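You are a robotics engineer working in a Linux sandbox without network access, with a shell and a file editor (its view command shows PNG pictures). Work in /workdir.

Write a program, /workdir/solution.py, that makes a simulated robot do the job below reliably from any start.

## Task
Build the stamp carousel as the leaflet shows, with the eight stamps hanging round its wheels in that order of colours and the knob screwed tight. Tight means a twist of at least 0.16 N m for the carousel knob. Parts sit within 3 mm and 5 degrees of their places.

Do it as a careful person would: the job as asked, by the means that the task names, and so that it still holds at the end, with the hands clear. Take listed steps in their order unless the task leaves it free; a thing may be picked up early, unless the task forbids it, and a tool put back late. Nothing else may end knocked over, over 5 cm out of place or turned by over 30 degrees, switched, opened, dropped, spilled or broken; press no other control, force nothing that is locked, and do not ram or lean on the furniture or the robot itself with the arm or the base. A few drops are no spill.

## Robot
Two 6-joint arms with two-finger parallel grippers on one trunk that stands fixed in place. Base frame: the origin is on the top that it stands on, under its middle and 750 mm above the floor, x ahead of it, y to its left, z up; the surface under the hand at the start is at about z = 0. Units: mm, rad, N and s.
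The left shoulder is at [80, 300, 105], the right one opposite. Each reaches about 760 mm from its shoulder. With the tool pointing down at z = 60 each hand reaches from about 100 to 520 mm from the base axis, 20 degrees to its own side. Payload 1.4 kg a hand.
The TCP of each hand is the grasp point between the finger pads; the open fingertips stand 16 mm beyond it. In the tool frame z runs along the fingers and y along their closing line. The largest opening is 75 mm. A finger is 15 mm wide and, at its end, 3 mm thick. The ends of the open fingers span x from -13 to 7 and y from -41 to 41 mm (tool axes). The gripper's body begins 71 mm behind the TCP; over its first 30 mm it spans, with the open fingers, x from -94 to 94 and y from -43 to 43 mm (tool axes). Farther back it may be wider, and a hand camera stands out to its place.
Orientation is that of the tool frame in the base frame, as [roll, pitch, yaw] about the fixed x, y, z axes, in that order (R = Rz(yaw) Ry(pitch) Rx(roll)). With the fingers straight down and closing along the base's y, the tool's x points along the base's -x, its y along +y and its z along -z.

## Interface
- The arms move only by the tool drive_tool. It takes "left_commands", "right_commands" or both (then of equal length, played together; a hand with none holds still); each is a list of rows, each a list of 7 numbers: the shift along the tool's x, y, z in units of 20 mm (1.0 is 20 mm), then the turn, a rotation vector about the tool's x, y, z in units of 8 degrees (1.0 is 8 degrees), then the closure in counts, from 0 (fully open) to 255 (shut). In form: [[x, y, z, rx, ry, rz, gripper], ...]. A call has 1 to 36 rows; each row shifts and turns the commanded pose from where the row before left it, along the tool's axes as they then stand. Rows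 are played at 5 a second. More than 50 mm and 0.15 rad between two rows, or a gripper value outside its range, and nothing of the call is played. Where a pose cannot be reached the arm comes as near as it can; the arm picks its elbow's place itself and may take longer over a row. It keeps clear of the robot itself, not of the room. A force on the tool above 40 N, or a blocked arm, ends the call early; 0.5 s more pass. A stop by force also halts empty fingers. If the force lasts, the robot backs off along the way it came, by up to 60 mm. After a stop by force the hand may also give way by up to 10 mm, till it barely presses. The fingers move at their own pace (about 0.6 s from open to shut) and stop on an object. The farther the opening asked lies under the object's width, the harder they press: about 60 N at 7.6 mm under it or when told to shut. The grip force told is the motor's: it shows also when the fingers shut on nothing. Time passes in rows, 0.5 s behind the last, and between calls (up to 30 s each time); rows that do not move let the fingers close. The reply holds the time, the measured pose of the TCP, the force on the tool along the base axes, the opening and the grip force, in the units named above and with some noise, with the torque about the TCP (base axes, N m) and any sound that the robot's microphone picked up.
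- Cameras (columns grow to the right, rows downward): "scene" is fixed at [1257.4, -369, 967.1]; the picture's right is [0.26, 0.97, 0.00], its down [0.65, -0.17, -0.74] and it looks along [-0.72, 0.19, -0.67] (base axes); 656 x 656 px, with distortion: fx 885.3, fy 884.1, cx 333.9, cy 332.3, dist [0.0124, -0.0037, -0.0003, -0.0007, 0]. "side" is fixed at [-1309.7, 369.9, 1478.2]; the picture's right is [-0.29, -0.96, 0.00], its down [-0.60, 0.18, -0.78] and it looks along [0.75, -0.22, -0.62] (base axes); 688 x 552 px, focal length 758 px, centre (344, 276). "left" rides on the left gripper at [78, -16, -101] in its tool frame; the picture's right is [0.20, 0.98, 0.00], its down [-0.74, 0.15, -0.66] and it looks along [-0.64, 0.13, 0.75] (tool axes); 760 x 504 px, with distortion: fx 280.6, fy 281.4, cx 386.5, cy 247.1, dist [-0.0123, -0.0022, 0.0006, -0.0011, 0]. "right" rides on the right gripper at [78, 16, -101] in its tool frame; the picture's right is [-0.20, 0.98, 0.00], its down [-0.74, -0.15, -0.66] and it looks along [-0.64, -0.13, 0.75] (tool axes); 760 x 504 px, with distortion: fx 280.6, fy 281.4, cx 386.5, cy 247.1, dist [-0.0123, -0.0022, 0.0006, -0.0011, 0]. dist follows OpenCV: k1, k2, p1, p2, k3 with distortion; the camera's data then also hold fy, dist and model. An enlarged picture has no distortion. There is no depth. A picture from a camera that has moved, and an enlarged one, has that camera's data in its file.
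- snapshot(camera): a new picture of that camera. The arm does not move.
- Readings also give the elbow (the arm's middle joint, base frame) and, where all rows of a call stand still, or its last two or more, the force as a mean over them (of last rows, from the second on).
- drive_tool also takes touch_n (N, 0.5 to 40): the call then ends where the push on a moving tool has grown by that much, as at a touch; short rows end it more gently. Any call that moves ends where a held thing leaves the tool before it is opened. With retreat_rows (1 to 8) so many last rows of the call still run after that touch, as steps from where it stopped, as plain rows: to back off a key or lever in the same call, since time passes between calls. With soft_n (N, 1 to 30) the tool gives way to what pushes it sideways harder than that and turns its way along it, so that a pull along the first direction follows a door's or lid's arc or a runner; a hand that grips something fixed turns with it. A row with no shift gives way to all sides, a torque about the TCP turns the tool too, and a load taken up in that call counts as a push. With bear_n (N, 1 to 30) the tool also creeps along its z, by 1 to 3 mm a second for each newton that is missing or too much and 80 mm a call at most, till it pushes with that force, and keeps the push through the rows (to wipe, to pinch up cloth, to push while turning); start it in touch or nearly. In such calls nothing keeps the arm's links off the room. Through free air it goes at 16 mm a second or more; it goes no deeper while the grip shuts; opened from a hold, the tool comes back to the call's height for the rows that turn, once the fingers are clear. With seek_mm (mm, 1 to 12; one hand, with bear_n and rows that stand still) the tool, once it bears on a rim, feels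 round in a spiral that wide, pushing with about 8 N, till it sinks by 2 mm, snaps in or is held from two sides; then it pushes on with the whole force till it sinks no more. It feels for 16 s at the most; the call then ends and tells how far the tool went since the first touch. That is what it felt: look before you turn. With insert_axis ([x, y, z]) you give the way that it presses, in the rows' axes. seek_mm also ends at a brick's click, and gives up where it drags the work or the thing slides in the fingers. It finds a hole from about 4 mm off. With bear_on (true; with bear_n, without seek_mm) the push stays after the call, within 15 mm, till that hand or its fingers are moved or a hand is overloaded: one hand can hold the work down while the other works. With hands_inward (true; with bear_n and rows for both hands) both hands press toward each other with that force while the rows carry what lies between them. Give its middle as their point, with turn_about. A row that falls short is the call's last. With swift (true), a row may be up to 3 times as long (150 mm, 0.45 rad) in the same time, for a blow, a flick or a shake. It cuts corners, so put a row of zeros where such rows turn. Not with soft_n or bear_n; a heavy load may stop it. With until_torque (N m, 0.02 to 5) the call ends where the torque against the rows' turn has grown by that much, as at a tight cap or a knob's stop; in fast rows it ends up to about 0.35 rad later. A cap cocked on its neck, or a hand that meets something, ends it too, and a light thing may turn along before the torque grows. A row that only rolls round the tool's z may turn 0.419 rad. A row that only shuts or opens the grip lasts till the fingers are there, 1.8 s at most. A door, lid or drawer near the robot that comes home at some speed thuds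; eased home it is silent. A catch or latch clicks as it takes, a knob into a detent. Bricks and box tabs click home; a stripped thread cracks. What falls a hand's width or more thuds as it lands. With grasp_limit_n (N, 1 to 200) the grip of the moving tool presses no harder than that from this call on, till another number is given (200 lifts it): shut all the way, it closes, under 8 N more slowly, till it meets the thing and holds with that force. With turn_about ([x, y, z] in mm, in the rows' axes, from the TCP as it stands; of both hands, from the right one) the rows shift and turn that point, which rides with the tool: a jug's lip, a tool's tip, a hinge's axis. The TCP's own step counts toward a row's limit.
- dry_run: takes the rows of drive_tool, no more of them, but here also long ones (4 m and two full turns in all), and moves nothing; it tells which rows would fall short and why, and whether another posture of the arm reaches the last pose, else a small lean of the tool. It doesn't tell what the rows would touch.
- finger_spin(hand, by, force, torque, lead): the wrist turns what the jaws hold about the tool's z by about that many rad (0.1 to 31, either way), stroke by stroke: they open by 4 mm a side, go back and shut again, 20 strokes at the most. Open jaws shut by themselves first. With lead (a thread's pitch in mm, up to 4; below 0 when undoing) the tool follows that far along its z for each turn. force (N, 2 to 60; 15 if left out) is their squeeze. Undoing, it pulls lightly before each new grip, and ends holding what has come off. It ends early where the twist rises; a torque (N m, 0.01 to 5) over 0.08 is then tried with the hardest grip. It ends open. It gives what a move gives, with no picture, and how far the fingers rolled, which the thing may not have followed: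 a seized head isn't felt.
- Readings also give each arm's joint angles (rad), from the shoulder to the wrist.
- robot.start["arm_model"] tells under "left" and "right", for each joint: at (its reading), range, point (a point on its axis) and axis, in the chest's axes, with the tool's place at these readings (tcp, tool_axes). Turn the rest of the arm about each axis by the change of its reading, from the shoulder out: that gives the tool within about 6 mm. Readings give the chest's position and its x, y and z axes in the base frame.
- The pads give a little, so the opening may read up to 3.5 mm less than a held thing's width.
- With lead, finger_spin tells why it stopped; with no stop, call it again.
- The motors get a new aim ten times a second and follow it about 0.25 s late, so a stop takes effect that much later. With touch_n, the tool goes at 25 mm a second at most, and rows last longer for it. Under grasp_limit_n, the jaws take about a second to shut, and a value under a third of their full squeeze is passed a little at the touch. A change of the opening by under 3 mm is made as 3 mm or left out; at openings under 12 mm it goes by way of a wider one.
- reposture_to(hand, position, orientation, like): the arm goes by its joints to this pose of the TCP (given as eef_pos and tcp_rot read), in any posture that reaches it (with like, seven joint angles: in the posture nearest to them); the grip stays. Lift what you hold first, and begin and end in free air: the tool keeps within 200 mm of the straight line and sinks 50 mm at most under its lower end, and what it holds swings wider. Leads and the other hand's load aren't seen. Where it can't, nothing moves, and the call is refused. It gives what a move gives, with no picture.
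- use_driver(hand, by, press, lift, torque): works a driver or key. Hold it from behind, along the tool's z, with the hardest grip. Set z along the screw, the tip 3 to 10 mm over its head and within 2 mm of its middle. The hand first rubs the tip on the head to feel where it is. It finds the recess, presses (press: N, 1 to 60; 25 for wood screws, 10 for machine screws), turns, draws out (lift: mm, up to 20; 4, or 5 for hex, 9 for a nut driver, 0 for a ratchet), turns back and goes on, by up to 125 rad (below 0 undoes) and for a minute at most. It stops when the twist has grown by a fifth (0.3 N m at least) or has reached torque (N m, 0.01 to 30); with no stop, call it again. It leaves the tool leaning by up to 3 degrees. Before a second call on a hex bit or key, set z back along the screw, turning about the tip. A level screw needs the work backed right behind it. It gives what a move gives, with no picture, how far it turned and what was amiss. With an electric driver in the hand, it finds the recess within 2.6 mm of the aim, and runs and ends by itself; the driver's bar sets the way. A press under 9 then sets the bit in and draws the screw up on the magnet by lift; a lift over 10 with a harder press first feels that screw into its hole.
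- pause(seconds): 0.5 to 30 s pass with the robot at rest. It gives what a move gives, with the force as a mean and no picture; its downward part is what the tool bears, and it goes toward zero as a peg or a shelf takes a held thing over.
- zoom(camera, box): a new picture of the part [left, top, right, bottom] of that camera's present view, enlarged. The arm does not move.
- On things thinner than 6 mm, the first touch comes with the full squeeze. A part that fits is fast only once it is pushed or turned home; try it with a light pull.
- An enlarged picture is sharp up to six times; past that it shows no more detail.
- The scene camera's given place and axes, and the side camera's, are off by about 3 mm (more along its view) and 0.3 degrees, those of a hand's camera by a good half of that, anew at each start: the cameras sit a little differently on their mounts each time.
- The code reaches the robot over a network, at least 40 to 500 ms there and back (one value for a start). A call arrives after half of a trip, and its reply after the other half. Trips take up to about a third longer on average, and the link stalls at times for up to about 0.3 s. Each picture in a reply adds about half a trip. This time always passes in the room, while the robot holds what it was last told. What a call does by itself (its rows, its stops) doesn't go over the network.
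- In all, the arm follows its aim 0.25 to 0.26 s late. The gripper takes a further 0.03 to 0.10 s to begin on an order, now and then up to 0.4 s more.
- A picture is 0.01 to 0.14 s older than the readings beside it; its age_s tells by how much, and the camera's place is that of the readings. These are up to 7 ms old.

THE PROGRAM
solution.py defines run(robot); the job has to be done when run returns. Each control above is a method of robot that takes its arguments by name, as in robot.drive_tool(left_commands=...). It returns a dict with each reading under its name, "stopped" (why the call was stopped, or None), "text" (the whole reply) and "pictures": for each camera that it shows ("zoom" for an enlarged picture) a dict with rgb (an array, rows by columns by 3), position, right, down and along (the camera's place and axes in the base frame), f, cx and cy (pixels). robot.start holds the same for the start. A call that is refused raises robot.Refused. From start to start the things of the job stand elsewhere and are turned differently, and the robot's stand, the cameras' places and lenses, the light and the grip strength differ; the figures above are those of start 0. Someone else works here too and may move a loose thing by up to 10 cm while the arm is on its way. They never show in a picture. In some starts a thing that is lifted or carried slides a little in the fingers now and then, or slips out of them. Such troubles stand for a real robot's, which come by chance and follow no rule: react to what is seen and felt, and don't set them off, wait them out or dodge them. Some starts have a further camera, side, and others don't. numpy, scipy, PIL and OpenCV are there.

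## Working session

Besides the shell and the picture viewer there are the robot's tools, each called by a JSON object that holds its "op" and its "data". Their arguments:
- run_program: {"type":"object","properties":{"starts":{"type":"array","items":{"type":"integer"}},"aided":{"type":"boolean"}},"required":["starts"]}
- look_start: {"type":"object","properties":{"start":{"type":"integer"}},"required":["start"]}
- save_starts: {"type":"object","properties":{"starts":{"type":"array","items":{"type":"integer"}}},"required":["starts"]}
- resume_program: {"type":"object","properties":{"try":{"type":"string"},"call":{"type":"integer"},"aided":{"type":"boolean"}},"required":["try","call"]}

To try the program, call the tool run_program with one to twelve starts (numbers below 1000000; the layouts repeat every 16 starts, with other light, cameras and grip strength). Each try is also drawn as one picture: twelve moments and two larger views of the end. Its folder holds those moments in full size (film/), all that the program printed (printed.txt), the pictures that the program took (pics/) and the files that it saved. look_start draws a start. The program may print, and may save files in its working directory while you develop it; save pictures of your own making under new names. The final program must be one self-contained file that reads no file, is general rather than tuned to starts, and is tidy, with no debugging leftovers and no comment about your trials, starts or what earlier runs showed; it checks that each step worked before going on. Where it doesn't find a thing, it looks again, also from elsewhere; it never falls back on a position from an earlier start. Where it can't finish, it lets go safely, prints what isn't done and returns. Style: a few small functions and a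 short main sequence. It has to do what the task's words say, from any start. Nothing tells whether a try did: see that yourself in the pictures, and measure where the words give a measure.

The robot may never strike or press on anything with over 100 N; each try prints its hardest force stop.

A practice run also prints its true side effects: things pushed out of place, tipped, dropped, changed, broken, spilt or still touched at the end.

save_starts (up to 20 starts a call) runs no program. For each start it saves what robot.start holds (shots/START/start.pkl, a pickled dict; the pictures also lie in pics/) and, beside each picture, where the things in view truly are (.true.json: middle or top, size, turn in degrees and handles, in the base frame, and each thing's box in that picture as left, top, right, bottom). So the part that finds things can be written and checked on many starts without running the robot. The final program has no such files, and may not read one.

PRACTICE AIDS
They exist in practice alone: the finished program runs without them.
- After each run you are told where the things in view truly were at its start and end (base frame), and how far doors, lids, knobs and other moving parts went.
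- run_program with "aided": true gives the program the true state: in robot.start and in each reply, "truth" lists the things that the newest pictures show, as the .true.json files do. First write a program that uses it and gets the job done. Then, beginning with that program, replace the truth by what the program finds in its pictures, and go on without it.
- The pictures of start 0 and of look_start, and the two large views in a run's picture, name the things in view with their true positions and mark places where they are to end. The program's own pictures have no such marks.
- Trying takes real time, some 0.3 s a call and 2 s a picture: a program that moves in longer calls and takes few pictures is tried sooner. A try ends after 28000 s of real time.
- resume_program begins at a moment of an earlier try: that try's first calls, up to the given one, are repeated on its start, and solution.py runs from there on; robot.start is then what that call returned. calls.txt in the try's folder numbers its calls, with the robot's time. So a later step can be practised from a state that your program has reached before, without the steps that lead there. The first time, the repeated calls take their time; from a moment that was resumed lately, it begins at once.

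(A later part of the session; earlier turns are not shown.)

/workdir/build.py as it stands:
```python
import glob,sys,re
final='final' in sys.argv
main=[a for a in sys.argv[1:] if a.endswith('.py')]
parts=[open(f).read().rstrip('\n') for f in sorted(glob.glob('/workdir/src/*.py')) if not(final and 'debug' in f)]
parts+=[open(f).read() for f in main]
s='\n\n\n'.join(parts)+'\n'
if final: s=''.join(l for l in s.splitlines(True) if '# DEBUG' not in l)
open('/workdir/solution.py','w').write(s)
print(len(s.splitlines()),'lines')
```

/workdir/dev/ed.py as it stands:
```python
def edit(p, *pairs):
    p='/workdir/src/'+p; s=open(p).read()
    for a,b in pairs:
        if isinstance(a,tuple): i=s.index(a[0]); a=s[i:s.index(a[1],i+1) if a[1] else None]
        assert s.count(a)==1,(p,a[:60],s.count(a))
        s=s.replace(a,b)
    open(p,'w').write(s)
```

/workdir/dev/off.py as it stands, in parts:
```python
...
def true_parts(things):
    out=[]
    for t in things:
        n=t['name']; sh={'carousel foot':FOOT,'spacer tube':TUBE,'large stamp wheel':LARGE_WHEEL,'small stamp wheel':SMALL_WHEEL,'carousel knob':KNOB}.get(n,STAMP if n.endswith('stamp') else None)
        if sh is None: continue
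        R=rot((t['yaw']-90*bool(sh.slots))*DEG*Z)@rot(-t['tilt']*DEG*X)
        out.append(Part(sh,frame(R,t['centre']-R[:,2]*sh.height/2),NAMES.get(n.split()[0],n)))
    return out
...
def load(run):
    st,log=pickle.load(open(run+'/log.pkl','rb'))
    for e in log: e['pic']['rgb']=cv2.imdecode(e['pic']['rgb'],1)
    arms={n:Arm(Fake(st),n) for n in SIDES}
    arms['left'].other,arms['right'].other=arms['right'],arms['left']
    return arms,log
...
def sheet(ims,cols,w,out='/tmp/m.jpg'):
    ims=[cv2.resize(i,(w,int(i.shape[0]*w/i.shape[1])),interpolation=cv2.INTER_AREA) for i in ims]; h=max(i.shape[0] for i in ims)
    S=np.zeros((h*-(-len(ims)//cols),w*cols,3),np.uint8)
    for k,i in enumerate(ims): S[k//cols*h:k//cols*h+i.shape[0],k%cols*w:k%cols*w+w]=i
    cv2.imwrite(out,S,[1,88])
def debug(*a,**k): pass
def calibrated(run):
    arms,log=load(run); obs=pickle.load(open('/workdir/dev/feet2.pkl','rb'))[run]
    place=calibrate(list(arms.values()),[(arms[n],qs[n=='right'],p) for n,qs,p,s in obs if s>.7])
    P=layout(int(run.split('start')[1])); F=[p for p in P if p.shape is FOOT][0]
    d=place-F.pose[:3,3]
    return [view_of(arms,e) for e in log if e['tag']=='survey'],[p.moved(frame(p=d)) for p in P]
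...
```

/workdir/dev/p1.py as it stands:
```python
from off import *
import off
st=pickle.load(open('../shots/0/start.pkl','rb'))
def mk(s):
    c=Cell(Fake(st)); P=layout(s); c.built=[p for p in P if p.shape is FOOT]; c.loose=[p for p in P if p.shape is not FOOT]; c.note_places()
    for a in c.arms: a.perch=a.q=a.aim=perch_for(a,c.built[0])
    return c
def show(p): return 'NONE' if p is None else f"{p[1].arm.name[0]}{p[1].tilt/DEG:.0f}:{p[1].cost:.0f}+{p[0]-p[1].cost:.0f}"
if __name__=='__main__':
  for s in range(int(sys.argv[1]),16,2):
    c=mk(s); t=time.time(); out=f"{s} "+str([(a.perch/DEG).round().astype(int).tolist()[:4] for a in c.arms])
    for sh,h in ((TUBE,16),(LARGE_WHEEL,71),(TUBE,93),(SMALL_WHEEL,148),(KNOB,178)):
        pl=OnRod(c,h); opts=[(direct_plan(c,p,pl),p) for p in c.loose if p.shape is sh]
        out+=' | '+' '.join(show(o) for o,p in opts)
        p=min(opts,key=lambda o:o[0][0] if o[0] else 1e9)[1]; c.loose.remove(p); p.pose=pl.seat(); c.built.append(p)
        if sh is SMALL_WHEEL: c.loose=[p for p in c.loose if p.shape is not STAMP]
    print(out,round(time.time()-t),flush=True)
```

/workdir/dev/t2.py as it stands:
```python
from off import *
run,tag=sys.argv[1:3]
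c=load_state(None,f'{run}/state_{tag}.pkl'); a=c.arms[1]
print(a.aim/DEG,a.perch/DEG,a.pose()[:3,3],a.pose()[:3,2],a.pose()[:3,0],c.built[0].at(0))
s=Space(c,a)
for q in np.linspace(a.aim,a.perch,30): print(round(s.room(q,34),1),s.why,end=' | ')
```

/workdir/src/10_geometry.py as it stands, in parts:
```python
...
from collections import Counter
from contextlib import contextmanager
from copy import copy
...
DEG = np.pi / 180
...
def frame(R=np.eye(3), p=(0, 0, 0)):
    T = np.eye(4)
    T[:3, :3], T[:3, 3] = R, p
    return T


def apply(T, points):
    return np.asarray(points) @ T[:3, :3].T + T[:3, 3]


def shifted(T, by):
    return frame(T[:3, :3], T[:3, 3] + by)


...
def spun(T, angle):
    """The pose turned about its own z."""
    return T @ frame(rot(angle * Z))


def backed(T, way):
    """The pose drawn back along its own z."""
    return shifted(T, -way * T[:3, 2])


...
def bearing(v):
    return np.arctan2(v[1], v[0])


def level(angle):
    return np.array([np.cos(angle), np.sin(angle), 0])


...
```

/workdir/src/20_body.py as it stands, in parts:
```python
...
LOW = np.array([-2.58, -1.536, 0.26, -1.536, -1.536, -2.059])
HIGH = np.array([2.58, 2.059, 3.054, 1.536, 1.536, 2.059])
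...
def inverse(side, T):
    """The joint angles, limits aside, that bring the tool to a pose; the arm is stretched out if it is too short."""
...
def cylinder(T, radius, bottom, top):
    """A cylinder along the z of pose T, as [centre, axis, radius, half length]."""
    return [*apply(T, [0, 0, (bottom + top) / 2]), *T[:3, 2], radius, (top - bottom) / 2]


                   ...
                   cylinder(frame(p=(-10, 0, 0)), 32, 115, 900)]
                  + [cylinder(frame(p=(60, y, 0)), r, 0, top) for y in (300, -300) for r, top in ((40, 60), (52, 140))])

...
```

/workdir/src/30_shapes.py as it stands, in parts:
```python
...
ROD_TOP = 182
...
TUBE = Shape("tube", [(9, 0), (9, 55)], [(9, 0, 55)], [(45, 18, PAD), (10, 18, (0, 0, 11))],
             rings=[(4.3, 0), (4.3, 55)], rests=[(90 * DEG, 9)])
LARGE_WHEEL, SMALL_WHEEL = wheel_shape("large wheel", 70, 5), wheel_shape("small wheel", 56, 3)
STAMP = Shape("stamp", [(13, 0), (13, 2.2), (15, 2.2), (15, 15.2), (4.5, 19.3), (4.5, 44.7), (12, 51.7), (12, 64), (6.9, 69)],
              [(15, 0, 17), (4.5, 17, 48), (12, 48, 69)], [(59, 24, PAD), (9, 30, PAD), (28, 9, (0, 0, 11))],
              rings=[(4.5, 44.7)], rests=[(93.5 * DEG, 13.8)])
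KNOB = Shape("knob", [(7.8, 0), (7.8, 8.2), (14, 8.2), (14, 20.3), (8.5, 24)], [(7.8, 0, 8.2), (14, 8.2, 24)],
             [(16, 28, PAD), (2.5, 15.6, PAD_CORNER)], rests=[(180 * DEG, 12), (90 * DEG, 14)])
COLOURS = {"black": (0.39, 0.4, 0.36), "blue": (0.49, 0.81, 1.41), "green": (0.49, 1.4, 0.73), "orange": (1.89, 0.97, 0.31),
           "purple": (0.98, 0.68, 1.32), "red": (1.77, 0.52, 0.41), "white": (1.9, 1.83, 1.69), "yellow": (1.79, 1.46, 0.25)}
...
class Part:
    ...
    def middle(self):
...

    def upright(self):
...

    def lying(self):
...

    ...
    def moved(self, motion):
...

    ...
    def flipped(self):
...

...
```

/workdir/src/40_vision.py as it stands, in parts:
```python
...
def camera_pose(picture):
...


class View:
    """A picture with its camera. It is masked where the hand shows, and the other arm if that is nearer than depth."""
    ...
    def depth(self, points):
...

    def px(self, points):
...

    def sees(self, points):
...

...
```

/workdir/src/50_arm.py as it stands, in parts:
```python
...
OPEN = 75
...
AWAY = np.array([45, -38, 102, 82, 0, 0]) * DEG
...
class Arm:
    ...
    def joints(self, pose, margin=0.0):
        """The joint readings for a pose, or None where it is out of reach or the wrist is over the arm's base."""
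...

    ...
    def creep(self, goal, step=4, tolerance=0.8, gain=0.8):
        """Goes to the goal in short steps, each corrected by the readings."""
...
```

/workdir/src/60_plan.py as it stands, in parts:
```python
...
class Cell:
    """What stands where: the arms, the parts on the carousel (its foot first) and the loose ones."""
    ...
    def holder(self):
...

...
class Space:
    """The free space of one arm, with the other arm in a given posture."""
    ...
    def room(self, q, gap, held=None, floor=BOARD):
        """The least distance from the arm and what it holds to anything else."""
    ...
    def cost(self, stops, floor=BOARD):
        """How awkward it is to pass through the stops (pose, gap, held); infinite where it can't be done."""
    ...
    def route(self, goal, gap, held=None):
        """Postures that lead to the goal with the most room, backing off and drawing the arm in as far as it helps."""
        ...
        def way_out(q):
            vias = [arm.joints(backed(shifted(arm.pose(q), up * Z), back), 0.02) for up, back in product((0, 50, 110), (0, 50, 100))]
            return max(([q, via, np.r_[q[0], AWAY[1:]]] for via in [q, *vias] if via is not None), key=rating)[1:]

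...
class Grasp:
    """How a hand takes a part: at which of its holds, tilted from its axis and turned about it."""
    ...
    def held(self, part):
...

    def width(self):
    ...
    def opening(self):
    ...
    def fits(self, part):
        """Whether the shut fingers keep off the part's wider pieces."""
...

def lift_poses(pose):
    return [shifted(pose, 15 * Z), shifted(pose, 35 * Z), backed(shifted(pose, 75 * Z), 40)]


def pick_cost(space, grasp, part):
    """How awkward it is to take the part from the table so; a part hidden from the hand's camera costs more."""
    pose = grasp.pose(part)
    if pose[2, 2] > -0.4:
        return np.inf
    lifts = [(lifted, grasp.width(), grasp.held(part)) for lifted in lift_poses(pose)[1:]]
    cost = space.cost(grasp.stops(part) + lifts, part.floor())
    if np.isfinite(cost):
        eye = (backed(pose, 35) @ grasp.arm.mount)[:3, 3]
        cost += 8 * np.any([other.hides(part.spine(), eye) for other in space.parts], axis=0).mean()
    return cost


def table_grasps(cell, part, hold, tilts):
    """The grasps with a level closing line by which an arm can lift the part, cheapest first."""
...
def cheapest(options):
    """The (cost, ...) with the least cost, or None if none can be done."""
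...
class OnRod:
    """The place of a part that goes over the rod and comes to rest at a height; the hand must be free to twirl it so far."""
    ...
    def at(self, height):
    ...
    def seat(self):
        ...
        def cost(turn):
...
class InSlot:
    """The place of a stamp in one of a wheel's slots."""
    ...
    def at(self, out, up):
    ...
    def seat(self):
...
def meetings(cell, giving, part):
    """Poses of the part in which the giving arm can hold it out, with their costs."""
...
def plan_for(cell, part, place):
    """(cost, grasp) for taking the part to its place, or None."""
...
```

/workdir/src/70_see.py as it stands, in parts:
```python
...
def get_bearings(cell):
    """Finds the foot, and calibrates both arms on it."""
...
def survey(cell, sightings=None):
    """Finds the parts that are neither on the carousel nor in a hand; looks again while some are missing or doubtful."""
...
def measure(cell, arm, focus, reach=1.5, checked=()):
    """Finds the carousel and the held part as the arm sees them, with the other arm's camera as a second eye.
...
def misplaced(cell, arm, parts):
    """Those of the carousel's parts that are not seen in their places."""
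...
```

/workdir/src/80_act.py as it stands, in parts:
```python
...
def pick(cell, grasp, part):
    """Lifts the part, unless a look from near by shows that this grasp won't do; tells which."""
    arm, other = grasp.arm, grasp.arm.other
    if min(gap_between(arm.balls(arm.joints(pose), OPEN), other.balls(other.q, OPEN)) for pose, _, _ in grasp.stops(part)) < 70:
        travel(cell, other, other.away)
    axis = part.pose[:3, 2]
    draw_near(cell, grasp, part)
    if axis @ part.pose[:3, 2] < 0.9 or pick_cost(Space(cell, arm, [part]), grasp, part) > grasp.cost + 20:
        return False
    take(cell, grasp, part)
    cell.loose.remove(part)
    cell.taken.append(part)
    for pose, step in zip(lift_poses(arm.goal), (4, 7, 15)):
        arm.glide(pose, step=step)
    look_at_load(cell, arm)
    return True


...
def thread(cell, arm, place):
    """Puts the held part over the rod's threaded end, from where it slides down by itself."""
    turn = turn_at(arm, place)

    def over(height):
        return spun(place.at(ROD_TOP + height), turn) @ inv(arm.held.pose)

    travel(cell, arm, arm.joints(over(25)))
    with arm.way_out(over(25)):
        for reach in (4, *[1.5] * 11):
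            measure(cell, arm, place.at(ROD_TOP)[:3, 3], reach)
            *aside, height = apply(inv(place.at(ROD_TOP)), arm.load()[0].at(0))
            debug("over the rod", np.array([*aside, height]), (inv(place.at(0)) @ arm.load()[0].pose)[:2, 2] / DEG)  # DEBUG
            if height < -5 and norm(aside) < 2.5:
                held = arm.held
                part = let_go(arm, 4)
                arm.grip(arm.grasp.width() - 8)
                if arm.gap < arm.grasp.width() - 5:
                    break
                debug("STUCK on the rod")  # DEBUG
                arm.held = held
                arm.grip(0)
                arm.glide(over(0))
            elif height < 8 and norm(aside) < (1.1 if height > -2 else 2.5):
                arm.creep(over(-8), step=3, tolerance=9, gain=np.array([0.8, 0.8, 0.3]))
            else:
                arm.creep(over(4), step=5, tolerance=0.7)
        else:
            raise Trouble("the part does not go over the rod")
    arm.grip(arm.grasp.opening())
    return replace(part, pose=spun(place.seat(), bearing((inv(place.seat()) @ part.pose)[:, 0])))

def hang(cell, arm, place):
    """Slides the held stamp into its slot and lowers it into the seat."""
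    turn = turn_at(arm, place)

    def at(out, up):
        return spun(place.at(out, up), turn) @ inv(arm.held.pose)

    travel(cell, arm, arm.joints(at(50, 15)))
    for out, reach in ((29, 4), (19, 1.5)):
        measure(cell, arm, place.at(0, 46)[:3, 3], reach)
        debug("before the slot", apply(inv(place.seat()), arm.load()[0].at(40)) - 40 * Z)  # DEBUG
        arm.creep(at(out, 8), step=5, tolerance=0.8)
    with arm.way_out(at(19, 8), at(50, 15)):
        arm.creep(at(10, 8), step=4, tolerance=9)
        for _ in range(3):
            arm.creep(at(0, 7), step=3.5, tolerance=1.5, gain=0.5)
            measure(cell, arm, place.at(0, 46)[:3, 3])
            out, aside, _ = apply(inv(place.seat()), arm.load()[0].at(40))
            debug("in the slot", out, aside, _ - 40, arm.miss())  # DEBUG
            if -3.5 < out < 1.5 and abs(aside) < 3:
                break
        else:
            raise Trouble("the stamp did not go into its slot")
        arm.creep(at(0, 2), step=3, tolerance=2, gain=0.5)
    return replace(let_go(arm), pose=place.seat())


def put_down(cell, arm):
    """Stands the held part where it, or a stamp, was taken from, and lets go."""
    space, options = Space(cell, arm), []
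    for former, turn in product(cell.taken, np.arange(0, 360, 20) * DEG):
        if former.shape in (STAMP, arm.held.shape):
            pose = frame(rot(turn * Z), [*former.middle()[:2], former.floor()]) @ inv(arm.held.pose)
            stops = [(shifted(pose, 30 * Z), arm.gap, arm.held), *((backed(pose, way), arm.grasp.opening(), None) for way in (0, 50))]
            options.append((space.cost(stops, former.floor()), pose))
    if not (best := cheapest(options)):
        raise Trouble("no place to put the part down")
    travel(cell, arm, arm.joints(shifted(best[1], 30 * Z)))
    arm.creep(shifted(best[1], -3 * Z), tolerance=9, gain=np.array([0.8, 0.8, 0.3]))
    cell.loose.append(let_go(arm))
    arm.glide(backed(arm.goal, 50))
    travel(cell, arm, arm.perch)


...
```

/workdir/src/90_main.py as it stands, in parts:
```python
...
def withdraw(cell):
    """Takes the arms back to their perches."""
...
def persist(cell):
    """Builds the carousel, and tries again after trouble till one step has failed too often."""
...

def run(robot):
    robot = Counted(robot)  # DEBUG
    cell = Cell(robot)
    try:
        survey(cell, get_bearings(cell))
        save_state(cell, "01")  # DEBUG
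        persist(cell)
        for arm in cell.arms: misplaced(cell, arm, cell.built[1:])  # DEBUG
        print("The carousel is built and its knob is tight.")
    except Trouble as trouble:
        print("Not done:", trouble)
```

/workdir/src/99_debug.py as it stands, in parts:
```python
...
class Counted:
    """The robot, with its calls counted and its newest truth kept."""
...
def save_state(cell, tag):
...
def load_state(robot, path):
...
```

```bash
cd /workdir && python3 - <<'EOF'
import sys; sys.path.insert(0,'/workdir/dev')
from ed import edit
edit('60_plan.py',
 ('''            return max(([q, via, np.r_[q[0], AWAY[1:]]] for via''','''            vias += [np.clip(q - [*turns, 0, 0, 0], LOW + 0.02, HIGH - 0.02) for turns in product((-0.15, 0, 0.15), (0, 0.17), (0, 0.25))]
            return max(([q, via, np.r_[q[0], AWAY[1:]]] for via'''),
 ("for via in [q, *vias] if via is not None)", "for via in vias if via is not None)"))
edit('80_act.py',
 ("        for reach in (4, *[1.5] * 11):\n            measure(cell, arm, place.at(ROD_TOP)[:3, 3], reach)\n",
  "        for look in range(14):\n            measure(cell, arm, place.at(ROD_TOP)[:3, 3], 1.5 if look else 4)\n"),
 ("norm(aside) < (1.1 if height > -2 else 2.5):", "norm(aside) < (min(1.1 + 0.15 * look, 1.8) if height > -2 else 2.5):"),
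 (("    for out, reach in ((29, 4), (19, 1.5)):", "        arm.creep(at(10, 8)"), '''    with arm.way_out(at(50, 13)):
        for out, reach in ((29, 4), (19, 1.5)):
            measure(cell, arm, place.at(0, 46)[:3, 3], reach)
            debug("before the slot", apply(inv(place.seat()), arm.load()[0].at(40)) - 40 * Z)  # DEBUG
            arm.creep(at(out, 8), step=5, tolerance=0.8)
'''),
 (("def put_down(cell, arm):", "    if not (best := cheapest(options))"), '''def put_down(cell, arm):
    """Puts the held part back as it was, or stands it where a stamp was taken from, and lets go."""
    space, options, last = Space(cell, arm), [], cell.taken[-1]
    rests = [(frame(p=[*p.middle()[:2], p.floor()]), p.floor()) for p in cell.taken if p.shape in (STAMP, last.shape)]
    for (rest, floor), turn in product([(last.pose, last.floor()), *rests], np.arange(0, 360, 20) * DEG):
        pose = spun(rest, turn) @ inv(arm.held.pose)
        stops = [(shifted(pose, 30 * Z), arm.gap, arm.held), *((backed(pose, way), arm.grasp.opening(), None) for way in (0, 50))]
        options.append((space.cost(stops, floor), pose))
'''))
edit('90_main.py',
 (("def run(robot):", None), '''def give_up(cell, reason):
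    """Lets go of what is held, takes the arms away and tells what is not done."""
    missing = Counter([TUBE.name, TUBE.name, LARGE_WHEEL.name, SMALL_WHEEL.name, *COLOURS, KNOB.name])
    missing -= Counter(part.name for part in cell.built)
    print(f"Not done ({reason}). Not fitted: {', '.join(missing.elements()) or 'nothing'}. The knob may not be tight.")
    with suppress(Trouble):
        if cell.holder():
            put_down(cell, cell.holder())
        withdraw(cell)


def run(robot):
    robot = Counted(robot)  # DEBUG
    cell = Cell(robot)
    try:
        survey(cell, get_bearings(cell))
        save_state(cell, "01")  # DEBUG
        persist(cell)
        for arm in cell.arms: misplaced(cell, arm, cell.built[1:])  # DEBUG
        print("The carousel is built and its knob is tight.")
    except (Trouble, robot.Refused) as reason:
        give_up(cell, reason)
'''))
edit('10_geometry.py', ("import contextmanager","import contextmanager, suppress"))
EOF
cd dev; cat >> t2.py <<'EOF'
print([ (q/DEG).round() for q in s.route(a.perch,34)])
import off; off.debug=print; t=time.time(); s.route(a.perch,34); print(time.time()-t)
EOF
python3 t2.py ../runs/035_start2 trouble0 | tail -3
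sed -i "s/NAMES.get(n.split()\[0\],n)))/NAMES.get(n.split()[0],sh.name)))/" off.py
(timeout 550 python3 p2.py 1 5 8 10 > /tmp/a.txt &  timeout 550 python3 p2.py 11 12 13 14 15 > /tmp/b.txt; wait; cat /tmp/a.txt /tmp/b.txt)
```

```text
15.5 1 | 16.6 1 | 16.2 1 | 10.1 1 | 3.2 1 | 2.8 1 | 11.8 1 | 22.9 1 | 34.0 1 | 44.9 1 | 55.9 1 | 66.9 1 | 77.8 1 | 88.6 1 | 99.3 1 | 100.9 1 | 99.9 1 | 98.5 1 | 96.8 1 | 94.8 1 | 92.4 1 | 89.8 1 | 86.8 1 | 83.5 1 | 80.3 1 | 77.2 1 | 74.2 1 | 71.4 1 | 68.7 1 | 66.2 1 | [array([29., 22., 57., 78., 14., 48.]), array([ 39., -42., 102.,  76.,   0.,   0.])]
route right 2 35.49557625730907
0.5171692371368408
1 tub:r35:6+7 lar:r30:6+7 yel:r50:6+10 gre:r50:7+11 red:r20:6+12 blu:r50:10+13 bla*9:l110:8+24 tub:r45:6+8 sma:r30:6+7 pur:r30:6+10 whi:r30:6+11 ora:l50:7+11 kno:r40:8+18 69
5 tub:r35:6+8 lar:l35:7+8 blu:r30:6+10 gre:r50:7+11 red:r50:7+11 bla:l50:8+10 yel:l50:6+15 tub:r35:6+8 sma:r35:6+7 whi:r30:6+10 pur:r50:12+12 ora*28:r100:7+28 kno:r35:6+18 70
8 tub:r45:7+8 lar:r35:7+7 yel:r30:6+10 blu:l50:7+10 gre:r50:8+11 red:r20:7+13 bla*28:l90:10+32 tub:r35:6+7 sma:r40:6+7 whi:r50:6+10 ora:l50:6+11 pur:r30:6+11 kno:r45:24+17 79
10 tub:l35:6+7 lar:l30:7+7 gre:l50:6+10 red:r50:6+11 yel:l30:7+11 bla:l30:6+13 NONE[('blue', [135.0, 317.0])] tub:l35:8+7 sma:l30:6+7 pur:r50:6+10 whi:l50:6+10 ora:l30:7+11 kno:l40:7+18 65
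11 tub:l35:6+7 lar:l30:7+7 blu:l30:6+10 gre:r50:6+10 yel:l20:11+12 bla:l20:9+12 red*28:r90:8+30 tub:l35:7+7 sma:l35:6+7 ora:l30:6+10 pur:r50:6+11 whi:l50:6+14 kno:l40:7+17 71
12 tub:r30:8+8 lar:l30:7+7 yel:l30:7+10 bla:r50:6+10 red:r40:7+12 blu:r50:6+12 gre*28:r-60:12+41 tub:r50:6+8 sma:r30:6+7 whi:l50:6+10 ora:r50:6+10 pur:l50:6+11 kno:r40:8+17 61
13 tub:r50:6+8 lar:r30:7+7 bla:l30:6+10 blu:r50:6+11 red:r40:6+11 yel:r20:7+11 gre:r20:7+13 tub:r35:6+7 sma:r40:6+7 whi:r30:6+10 pur:r40:6+11 ora*28:r100:7+26 kno:r40:12+18 75
14 tub:r35:7+7 lar:r35:6+7 red:r30:6+10 yel:l50:7+10 blu:r50:6+11 gre:r20:6+13 bla*9:r-80:8+26 tub:r50:10+8 sma:r40:6+7 pur:r50:6+10 whi:r30:6+11 ora*9:r-90:11+26 kno:r40:6+17 73
15 tub:l40:7+8 lar:l35:6+8 yel:r50:6+10 blu:l30:6+11 bla:r50:6+11 gre:r40:6+11 red:r20:7+12 tub:r50:8+8 sma:r40:6+7 pur:r30:6+10 whi:r30:6+11 ora*9:r130:8+23 kno:r40:6+18 75
```

```bash
cd /workdir/dev && cat > t3.py <<'EOF'
from p1 import *
c=mk(10)
for p in c.built+c.loose: print(p.name,p.middle().round(),p.pose[:3,2].round(2) if p.lying() else '')
b=[p for p in c.loose if p.name=='blue'][0]
c.loose=[p for p in c.loose if p.name in('blue','white','orange','purple','knob','small wheel','tube')]
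for part in (b,b.flipped()):
  print('axis',part.pose[:3,2])
  res=[]
  for arm in c.arms:
    sp=Space(c,arm,[b],(arm.other.away,OPEN))
    for hold in STAMP.holds:
      for tilt in np.arange(-180,180,10)*DEG:
        if not Grasp(arm,hold,tilt).fits(part): continue
        for dt in (0,12,-12,25,-25,180,192,168,205,155):
          g=Grasp(arm,hold,tilt,bearing(part.pose[2])+dt*DEG); pose=g.pose(part)
          if pose[2,2]>-0.4: continue
          qs=[arm.joints(s[0],0.02) for s in g.stops(part)]
          if qs[0] is None: continue
          rs=[]
          for q in qs:
            rs.append((round(sp.room(q,g.opening(),None,0),1),int(sp.why)) if q is not None else None)
          res.append((min(r[0] for r in rs if r),arm.name,hold[0],round(tilt/DEG),dt,rs,(qs[0]/DEG).round()))
  for r in sorted(res,key=lambda r:-r[0])[:10]: print(r)
EOF
python3 t3.py; ls ../shots/10/pics
```

```text
foot [378. 160.  91.] 
tube [257. 502.  28.] 
large wheel [424. 347.  19.] 
red [291. -46.  43.] 
blue [135. 317.  14.] [-0.98  0.17 -0.07]
green [ 232. -115.   43.] 
yellow [264. 319.  43.] 
black [307. 400.  43.] 
tube [ 272. -177.   36.] 
small wheel [441. -22.  19.] 
orange [249. 386.  43.] 
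white [ 384. -132.   43.] 
purple [ 436. -197.   43.] 
knob [ 466. -122.   20.] 
axis [-0.98  0.17 -0.07]
(np.float64(9.3), 'left', 9, -120, 0, [(np.float64(9.3), 1), (np.float64(29.8), 1), (np.float64(34.0), 1), (np.float64(46.6), 1)], array([ -2.,   5., 135.,  66.,  -3.,   7.]))
(np.float64(8.7), 'left', 9, -130, 0, [(np.float64(8.7), 3), (np.float64(29.0), 3), (np.float64(31.9), 1), None], array([ -3.,  16., 130.,  70.,  -4.,   6.]))
(np.float64(7.1), 'left', 9, -120, 12, [(np.float64(7.1), 2), (np.float64(17.5), 1), (np.float64(18.4), 1), (np.float64(29.1), 1)], array([  5.,   7., 133.,  68.,   3.,  19.]))
(np.float64(6.6), 'left', 9, -120, -12, [(np.float64(6.6), 1), (np.float64(29.3), 1), (np.float64(34.1), 1), (np.float64(22.8), 1)], array([ -9.,   5., 135.,  66., -11.,  -5.]))
(np.float64(-1.8), 'left', 9, -110, 12, [(np.float64(-1.8), 1), (np.float64(18.2), 1), (np.float64(20.5), 1), (np.float64(34.5), 1)], array([  8.,  -3., 138.,  64.,   6.,  21.]))
(np.float64(-3.9), 'left', 9, -100, 25, [(np.float64(-3.9), 2), (np.float64(0.7), 1), (np.float64(4.7), 1), (np.float64(24.0), 1)], array([ 22.,  -5., 140.,  65.,  17.,  38.]))
(np.float64(-5.8), 'left', 9, -110, 25, [(np.float64(-5.8), 2), (np.float64(-0.8), 1), (np.float64(-0.6), 1), (np.float64(13.3), 1)], array([ 16.,   3., 135.,  67.,  13.,  35.]))
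(np.float64(-5.8), 'left', 9, -110, -25, [(np.float64(-5.8), 2), (np.float64(11.0), 1), (np.float64(24.5), 1), (np.float64(18.3), 1)], array([-20.,  -2., 140.,  63., -20., -19.]))
(np.float64(-6.3), 'left', 9, -110, 0, [(np.float64(-6.3), 1), (np.float64(17.8), 1), (np.float64(38.0), 1), (np.float64(53.9), 1)], array([ -1.,  -7., 140.,  62.,  -2.,   9.]))
(np.float64(-6.5), 'left', 9, -90, 25, [(np.float64(-6.5), 1), (np.float64(-0.8), 1), (np.float64(15.6), 1), (np.float64(36.5), 1)], array([ 29., -14., 144.,  63.,  22.,  42.]))
axis [ 0.98 -0.17 -0.07]
(np.float64(9.2), 'left', 59, 60, 180, [(np.float64(9.2), 3), (np.float64(30.0), 3), (np.float64(34.2), 1), (np.float64(45.9), 1)], array([ -3.,  14., 131.,  68.,  -4.,   6.]))
(np.float64(1.9), 'left', 59, 70, 180, [(np.float64(1.9), 1), (np.float64(26.0), 1), (np.float64(36.0), 1), (np.float64(48.8), 1)], array([ -2.,   3., 137.,  64.,  -3.,   8.]))
(np.float64(-1.3), 'left', 59, 70, 168, [(np.float64(-1.3), 2), (np.float64(17.0), 1), (np.float64(17.1), 1), (np.float64(28.5), 1)], array([  6.,   6., 135.,  66.,   4.,  19.]))
(np.float64(-1.6), 'left', 59, 70, 192, [(np.float64(-1.6), 1), (np.float64(21.2), 1), (np.float64(32.7), 1), (np.float64(20.9), 1)], array([-10.,   3., 137.,  64., -11.,  -4.]))
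(np.float64(-3.7), 'left', 28, 100, 155, [(np.float64(-3.7), 1), (np.float64(7.3), 1), (np.float64(11.5), 1), None], array([ 40., -20., 148.,  68.,  21.,  50.]))
(np.float64(-4.2), 'left', 28, 90, 155, [(np.float64(-4.2), 1), (np.float64(11.5), 1), (np.float64(14.3), 1), (np.float64(27.5), 1)], array([ 31., -12., 145.,  67.,  16.,  43.]))
(np.float64(-9.0), 'left', 59, 60, 192, [(np.float64(-9.0), 2), (np.float64(22.9), 3), (np.float64(27.2), 1), (np.float64(17.3), 1)], array([ -9.,  14., 132.,  68., -11.,  -5.]))
(np.float64(-9.0), 'left', 59, 60, 168, [(np.float64(-9.0), 2), (np.float64(17.1), 1), (np.float64(16.8), 1), None], array([  4.,  16., 130.,  70.,   2.,  17.]))
(np.float64(-9.1), 'left', 59, 80, 168, [(np.float64(-9.1), 1), (np.float64(15.6), 1), (np.float64(19.4), 1), (np.float64(33.6), 1)], array([ 10.,  -5., 140.,  62.,   6.,  21.]))
(np.float64(-10.3), 'left', 59, 90, 155, [(np.float64(-10.3), 2), (np.float64(-0.5), 1), (np.float64(3.3), 1), (np.float64(23.8), 1)], array([ 25.,  -7., 142.,  63.,  18.,  37.]))
000_left.json
000_left.png
000_left.true.json
000_right.json
000_right.png
000_right.true.json
000_scene.json
000_scene.png
000_scene.true.json
000_side.json
000_side.png
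000_side.true.json
```

View /workdir/shots/10/pics/000_scene.png

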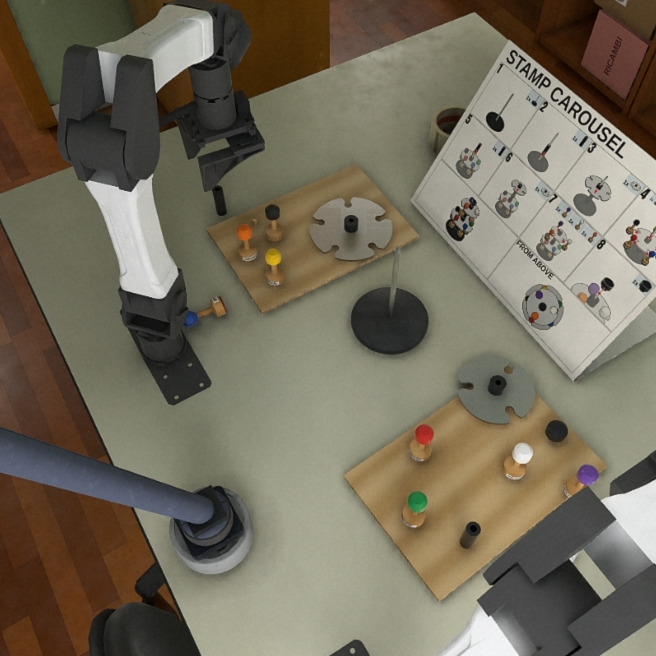

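```bash
cd /workdir && python3 - <<'EOF'
import sys; sys.path.insert(0,'/workdir/dev')
from ed import edit
edit('60_plan.py',
 (("def lift_poses(pose):","def pick_cost"), '''def lift_poses(pose, part):
    """The way up with a part; at first straight up if it stands, since it may stand on a peg."""
    ways = ((15, 0), (35, 0), (75, 40)) if part.upright() else ((8, 5), (15, 35), (30, 75))
    return [backed(shifted(pose, up * Z), back) for up, back in ways]


'''),
 ("for lifted in lift_poses(pose)[1:]]", "for lifted in lift_poses(pose, part)[1:]]"))
edit('80_act.py', ("lift_poses(arm.goal)", "lift_poses(arm.goal, part)"))
EOF
cd dev; cat > t3.py <<'EOF'
from p1 import *
c=mk(10)
b=[p for p in c.loose if p.name=='blue'][0]
c.loose=[p for p in c.loose if p.name in('blue','white','orange','purple','knob','small wheel','tube')]
w=Part(LARGE_WHEEL,OnRod(c,73).seat()); c.built.append(w)
for d in ((0,0,0),(-4,0,0),(4,3,0),(-7,0,-3)):
  b2=b.moved(frame(p=d)); c2=copy(c); c2.loose=[p for p in c.loose if p is not b]+[b2]
  gs=[g for h in STAMP.holds[1:] for g in table_grasps(c2,b2,h,np.arange(-180,180,10)*DEG)]
  print(d,[(g.arm.name,g.hold[0],round(g.tilt/DEG),round(g.cost)) for g in gs])
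  if gs:
    print(len(meetings(c2,gs[0],b2)),[show(plan_for(c2,b2,InSlot(c2,w,k))) for k in range(5)])
    g=gs[0]; a=g.arm
    import off; off.debug=print
    a.q=a.aim=a.perch; a.other.q=a.other.perch
    r=Space(c2,a).route(a.joints(backed(g.pose(b2),80)),g.opening())
    a.q=a.aim=a.joints(lift_poses(g.pose(b2),b2)[-1]); Space(c2,a,[b2]).route(a.perch,30,g.held(b2))
EOF
python3 t3.py
```

```text
(0, 0, 0) []
(-4, 0, 0) []
(4, 3, 0) []
(-7, 0, -3) []
```

```bash
cd /workdir/dev; cat > t4.py <<'EOF'
from p1 import *
c=mk(10)
b=[p for p in c.loose if p.name=='blue'][0]
c.loose=[p for p in c.loose if p.name in('blue','white','orange','purple','knob','small wheel','tube')]
a=c.arms[0]; sp=Space(c,a,[b],(a.other.away,OPEN)); print(b.floor())
for tilt in (-115,-120,-125,-130):
  g=Grasp(a,STAMP.holds[1],tilt*DEG,bearing(b.pose[2])); pose=g.pose(b)
  print(tilt,pose[:3,2],pose[:3,3])
  for P,gap,h in g.stops(b)+[(l,30,g.held(b)) for l in lift_poses(pose,b)]:
    q=a.joints(P,0.02); qq=inverse(1,P)
    print('  ',(qq/DEG).round(), q is not None and (round(sp.room(q,gap,h,0),1),sp.why))
EOF
python3 t4.py
```

```text
0.1999999999999993
-115 [-0.35  0.06 -0.93] [162.87 312.08  23.25]
   [ -2.  -1. 137.  64.  -3.   8.] (np.float64(-0.5), np.int64(1))
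   [ -2.  -2. 132.  70.  -3.   8.] (np.float64(24.4), np.int64(1))
   [ -2.  -2. 127.  76.  -3.   7.] (np.float64(36.1), np.int64(1))
   [ -3.  -2. 120.  83.  -3.   7.] (np.float64(49.7), np.int64(1))
   [ -2.  -2. 135.  68.  -3.   8.] (np.float64(-10.7), np.int64(1))
   [ -2.  -3. 128.  76.  -3.   7.] (np.float64(-1.4), np.int64(1))
   [ -3.  -3. 115.  89.  -3.   7.] False
-120 [-0.43  0.08 -0.9 ] [163.51 311.97  22.97]
   [ -2.   5. 135.  66.  -3.   7.] (np.float64(9.3), np.int64(1))
   [ -2.   4. 130.  72.  -3.   7.] (np.float64(29.8), np.int64(1))
   [ -3.   4. 124.  78.  -3.   7.] (np.float64(34.0), np.int64(1))
   [ -3.   5. 117.  84.  -3.   6.] (np.float64(46.6), np.int64(1))
   [ -2.   4. 133.  69.  -3.   7.] (np.float64(-10.3), np.int64(1))
   [ -3.   2. 125.  78.  -3.   7.] (np.float64(1.0), np.int64(1))
   [ -3.   3. 113.  90.  -3.   6.] False
-125 [-0.51  0.09 -0.86] [164.11 311.87  22.64]
   [ -2.  10. 132.  68.  -4.   7.] (np.float64(18.7), np.int64(3))
   [ -3.  10. 127.  74.  -4.   6.] (np.float64(30.0), np.int64(1))
   [ -3.  10. 121.  80.  -3.   6.] (np.float64(33.5), np.int64(1))
   [ -4.  11. 114.  86.  -3.   5.] (np.float64(44.8), np.int64(1))
   [ -3.   9. 130.  71.  -4.   6.] (np.float64(-10.0), np.int64(1))
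   [ -3.   8. 123.  80.  -4.   6.] (np.float64(3.4), np.int64(1))
   [ -4.   8. 110.  92.  -3.   6.] False
-130 [-0.58  0.1  -0.81] [164.68 311.77  22.25]
   [ -3.  16. 130.  70.  -4.   6.] (np.float64(8.7), np.int64(3))
   [ -3.  15. 124.  76.  -4.   6.] (np.float64(29.0), np.int64(3))
   [ -4.  16. 119.  82.  -4.   5.] (np.float64(31.9), np.int64(1))
   [ -4.  17. 111.  88.  -4.   5.] False
   [ -3.  14. 128.  73.  -4.   6.] (np.float64(-9.7), np.int64(1))
   [ -3.  14. 120.  82.  -4.   5.] (np.float64(5.7), np.int64(1))
   [ -4.  14. 108.  94.  -4.   5.] False
```

```bash
cd /workdir && python3 - <<'EOF'
import sys; sys.path.insert(0,'/workdir/dev')
from ed import edit
edit('60_plan.py', ("((8, 5), (15, 35), (30, 75))","((8, 5), (10, 35), (10, 70))"),
 ("    lifts = [(lifted, grasp.width(), grasp.held(part)) for lifted in lift_poses(pose, part)[1:]]\n",
  "    lifts = zip(lift_poses(pose, part)[1:], [grasp.width()] * 2, [grasp.held(part) if part.upright() else None, grasp.held(part)])\n"),
 ("grasp.stops(part) + lifts,", "[*grasp.stops(part), *lifts],"))
edit('20_body.py', ("[cylinder(frame(p=(60, y, 0)), r, 0, top) for y in (300, -300) for r, top in ((40, 60), (52, 140))])",
 "[cylinder(frame(p=(60, y, 0)), *size) for y in (300, -300) for size in ((40, 0, 50), (52, 50, 140))])"))
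EOF
cd dev; python3 t3.py; python3 - <<'EOF'
from off import *
st=pickle.load(open('../shots/10/start.pkl','rb')); ims=[]
for n,c in (('scene',(60,300,60)),('side',(60,300,60)),('side',(60,-300,60))):
    p=st['pictures'][n]; v=View(p,camera_pose(p),np.zeros((0,4)),np.zeros((0,4)),0); im=v.rgb[...,::-1].copy()
    u=v.px(np.array(c,float)); k=4 if n=='scene' else 7
    im=cv2.warpAffine(im,np.array([[k,0,300-k*u[0]],[0,k,300-k*u[1]]]),(600,600),flags=cv2.INTER_CUBIC)
    for r,h in ((40,0),(40,50),(52,50),(52,140)):
        for a in np.arange(0,6.28,.1):
            w=(v.px(np.array([*c[:2],h])+r*level(a))-u)*k+300; cv2.circle(im,tuple(int(x) for x in w),1,(255,0,255),-1)
    ims.append(im)
sheet(ims,3,500)
EOF
```

```text
(0, 0, 0) [('left', 9, -120, 18), ('left', 9, -120, 22), ('left', 9, -120, 26)]
34 ['l-120:18+29', 'l-120:18+30', 'NONE', 'l-120:18+44', 'l-120:18+30']
route left 1 66.61432157333351
route left 1 34.986972858351564
(-4, 0, 0) [('left', 9, -120, 22), ('left', 9, -120, 26), ('left', 9, -120, 36)]
34 ['l-120:22+29', 'l-120:22+30', 'NONE', 'l-120:22+44', 'l-120:22+30']
route left 1 67.01181743515028
route left 1 31.081107876234455
(4, 3, 0) [('left', 9, -120, 15), ('left', 9, -120, 22), ('left', 9, -120, 27)]
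34 ['l-120:15+29', 'l-120:15+30', 'NONE', 'l-120:15+44', 'l-120:15+30']
route left 1 63.7969988771626
route left 1 39.55453979936702
(-7, 0, -3) [('left', 9, -120, 23), ('left', 9, -120, 51)]
33 ['l-120:23+28', 'l-120:23+29', 'NONE', 'l-120:23+42', 'l-120:23+28']
route left 1 47.48421841879599
route left 1 34.0874175657201
```

View /tmp/m.jpg

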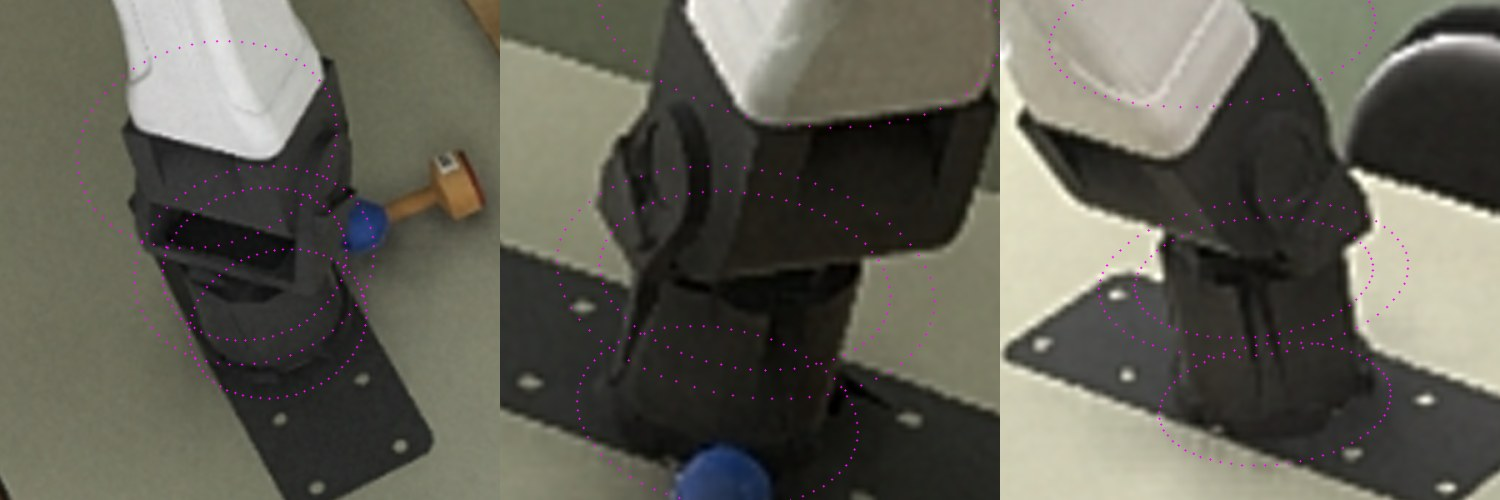

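```bash
cd /workdir/dev; python3 - <<'EOF'
from off import *
ims=[]
for run in sorted(glob.glob('../runs/035*')+glob.glob('../runs/021*')):
    c=load_state(None,sorted(glob.glob(run+'/state_*'))[0]); print(run,[(a.shift.round(),(a.offsets/DEG).round(1)) for a in c.arms])
    for a in c.arms:
      if norm(a.shift[:2])>11:
        for n in ('scene','side'):
            f=f'{run}/pics/000_{n}'
            if not os.path.exists(f+'.png'): continue
            p=json.load(open(f+'.json')); p['rgb']=cv2.imread(f+'.png')[...,::-1].copy()
            v=View(p,camera_pose(p),np.zeros((0,4)),np.zeros((0,4)),0); im=v.rgb[...,::-1].copy()
            c0=np.array([60.,300*a.side,20]); u=v.px(c0); k=2.4*v.depth(c0)/v.f
            if not v.sees(c0): continue
            im=cv2.warpAffine(im,np.array([[k,0,150-k*u[0]],[0,k,150-k*u[1]]]),(300,300),flags=cv2.INTER_CUBIC)
            for sh,col in ((0,(255,0,255)),(1,(0,255,0))):
              for t in np.arange(0,6.28,.1):
                w=(v.px(c0*[1,1,0]+sh*a.shift+36*level(t))-u)*k+150; cv2.circle(im,tuple(int(x) for x in w),1,col,-1)
            ims.append(im)
sheet(ims[:10],5,300)
EOF
```

```text
../runs/021_start3 [(array([8., 5., 5.]), array([-0. ,  1. , -0.3,  2.6,  0.5,  0.3])), (array([-13.,  -6.,   0.]), array([-0.1,  0.1, -0.4, -3. , -0.1,  3.8]))]
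../runs/021_start4 [(array([-9., -3.,  3.]), array([-0. ,  0.1, -0.3, -1.7, -1.5,  1.5])), (array([-4., -2.,  3.]), array([-0.1,  0.2, -0.2, -1. ,  0.3,  0.8]))]
../runs/035_start0 [(array([-18.,   2.,   3.]), array([-0.2,  0.2, -0.3, -3.1, -0.9, -0.8])), (array([ 1., -6., -1.]), array([-0.2,  0.3, -0.4, -0.1, -2. , -1.6]))]
../runs/035_start2 [(array([5., 2., 0.]), array([ 0. ,  0.6, -0.2,  1.4, -0.2, -1.4])), (array([2., 2., 1.]), array([-0. ,  0.4, -0.2,  0.8,  0.6, -2.5]))]
../runs/035_start6 [(array([-14.,   5.,   6.]), array([ 0. ,  0.8, -0.2, -2.9,  0.1, -2. ])), (array([ 7., -4., -0.]), array([-0.1,  0.2, -0.4,  2.1,  0.3,  2.8]))]
../runs/035_start7 [(array([13.,  8.,  1.]), array([ 0.1,  0.2, -0.5,  3.5,  2.4, -0.3])), (array([0., 1., 1.]), array([ 0. ,  0.4, -0.2,  0.5,  0.9, -0.2]))]
```

View /tmp/m.jpg

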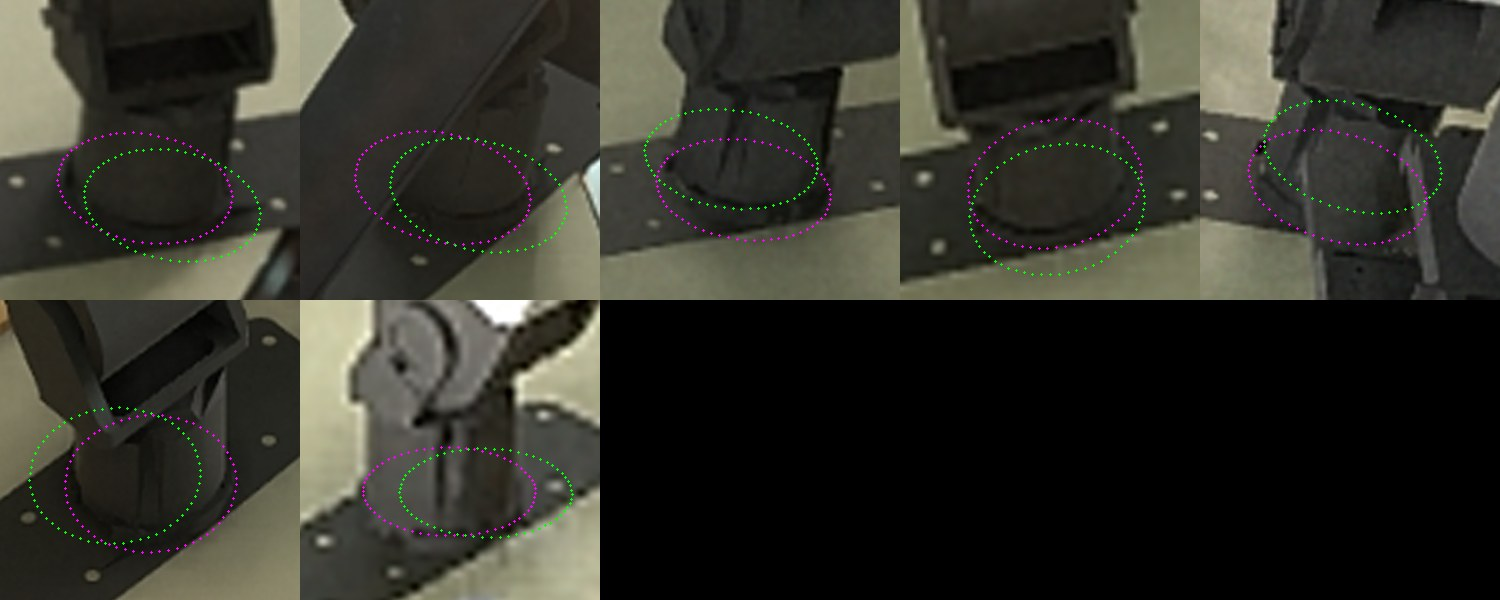

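```bash
cd /workdir && python3 build.py && python3 -c "import solution" && cat > dev/sum.sh <<'EOF'
#!/bin/bash
# sum.sh 036 : one line per start
for d in /workdir/runs/$1_*; do echo -n "$(basename $d) "; grep "^=== state\|^plan\|stopped\|SOUND\|STUCK\|TROUBLE" $d/debug.txt | awk '/^=== state/{c=$5; r=$NF; next} /^plan/{ if ($2=="large"||$2=="small") {printf "%s(%s) ",$2,substr($5,1,1)} else {printf "%s%s(%s) ",$2,(($5=="(59,"||$5=="(45,"||$5=="(16,")?"":"*"),substr($4,1,1)}; next} {printf "[%s] ", substr($0,1,110)} END{print "calls",c,"real",r}'; done
EOF
chmod +x dev/sum.sh; dev/sum.sh 035 | head -2
```

```text
1940 lines
035_start0 tube(r) large(r) blue(r) yellow(l) green(r) red(r) black*(r) tube(l) small(r) orange(l) white(r) [TROUBLE the part in the fingers is not to be made out 628] [TROUBLE the part in the fingers is not to be made out 641] white(r) [TROUBLE the part in the fingers is not to be made out 728] [TROUBLE the part in the fingers is not to be made out 741] calls 741 real 1424
035_start2 tube(r) [SOUND 110 heard: thud] large(r) black(l) blue(r) yellow(l) red(r) green(r) [TROUBLE no free way for the arm 422] tube*(r) small(r) orange(l) purple(r) white(r) knob(r) calls 927 real 1957
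```

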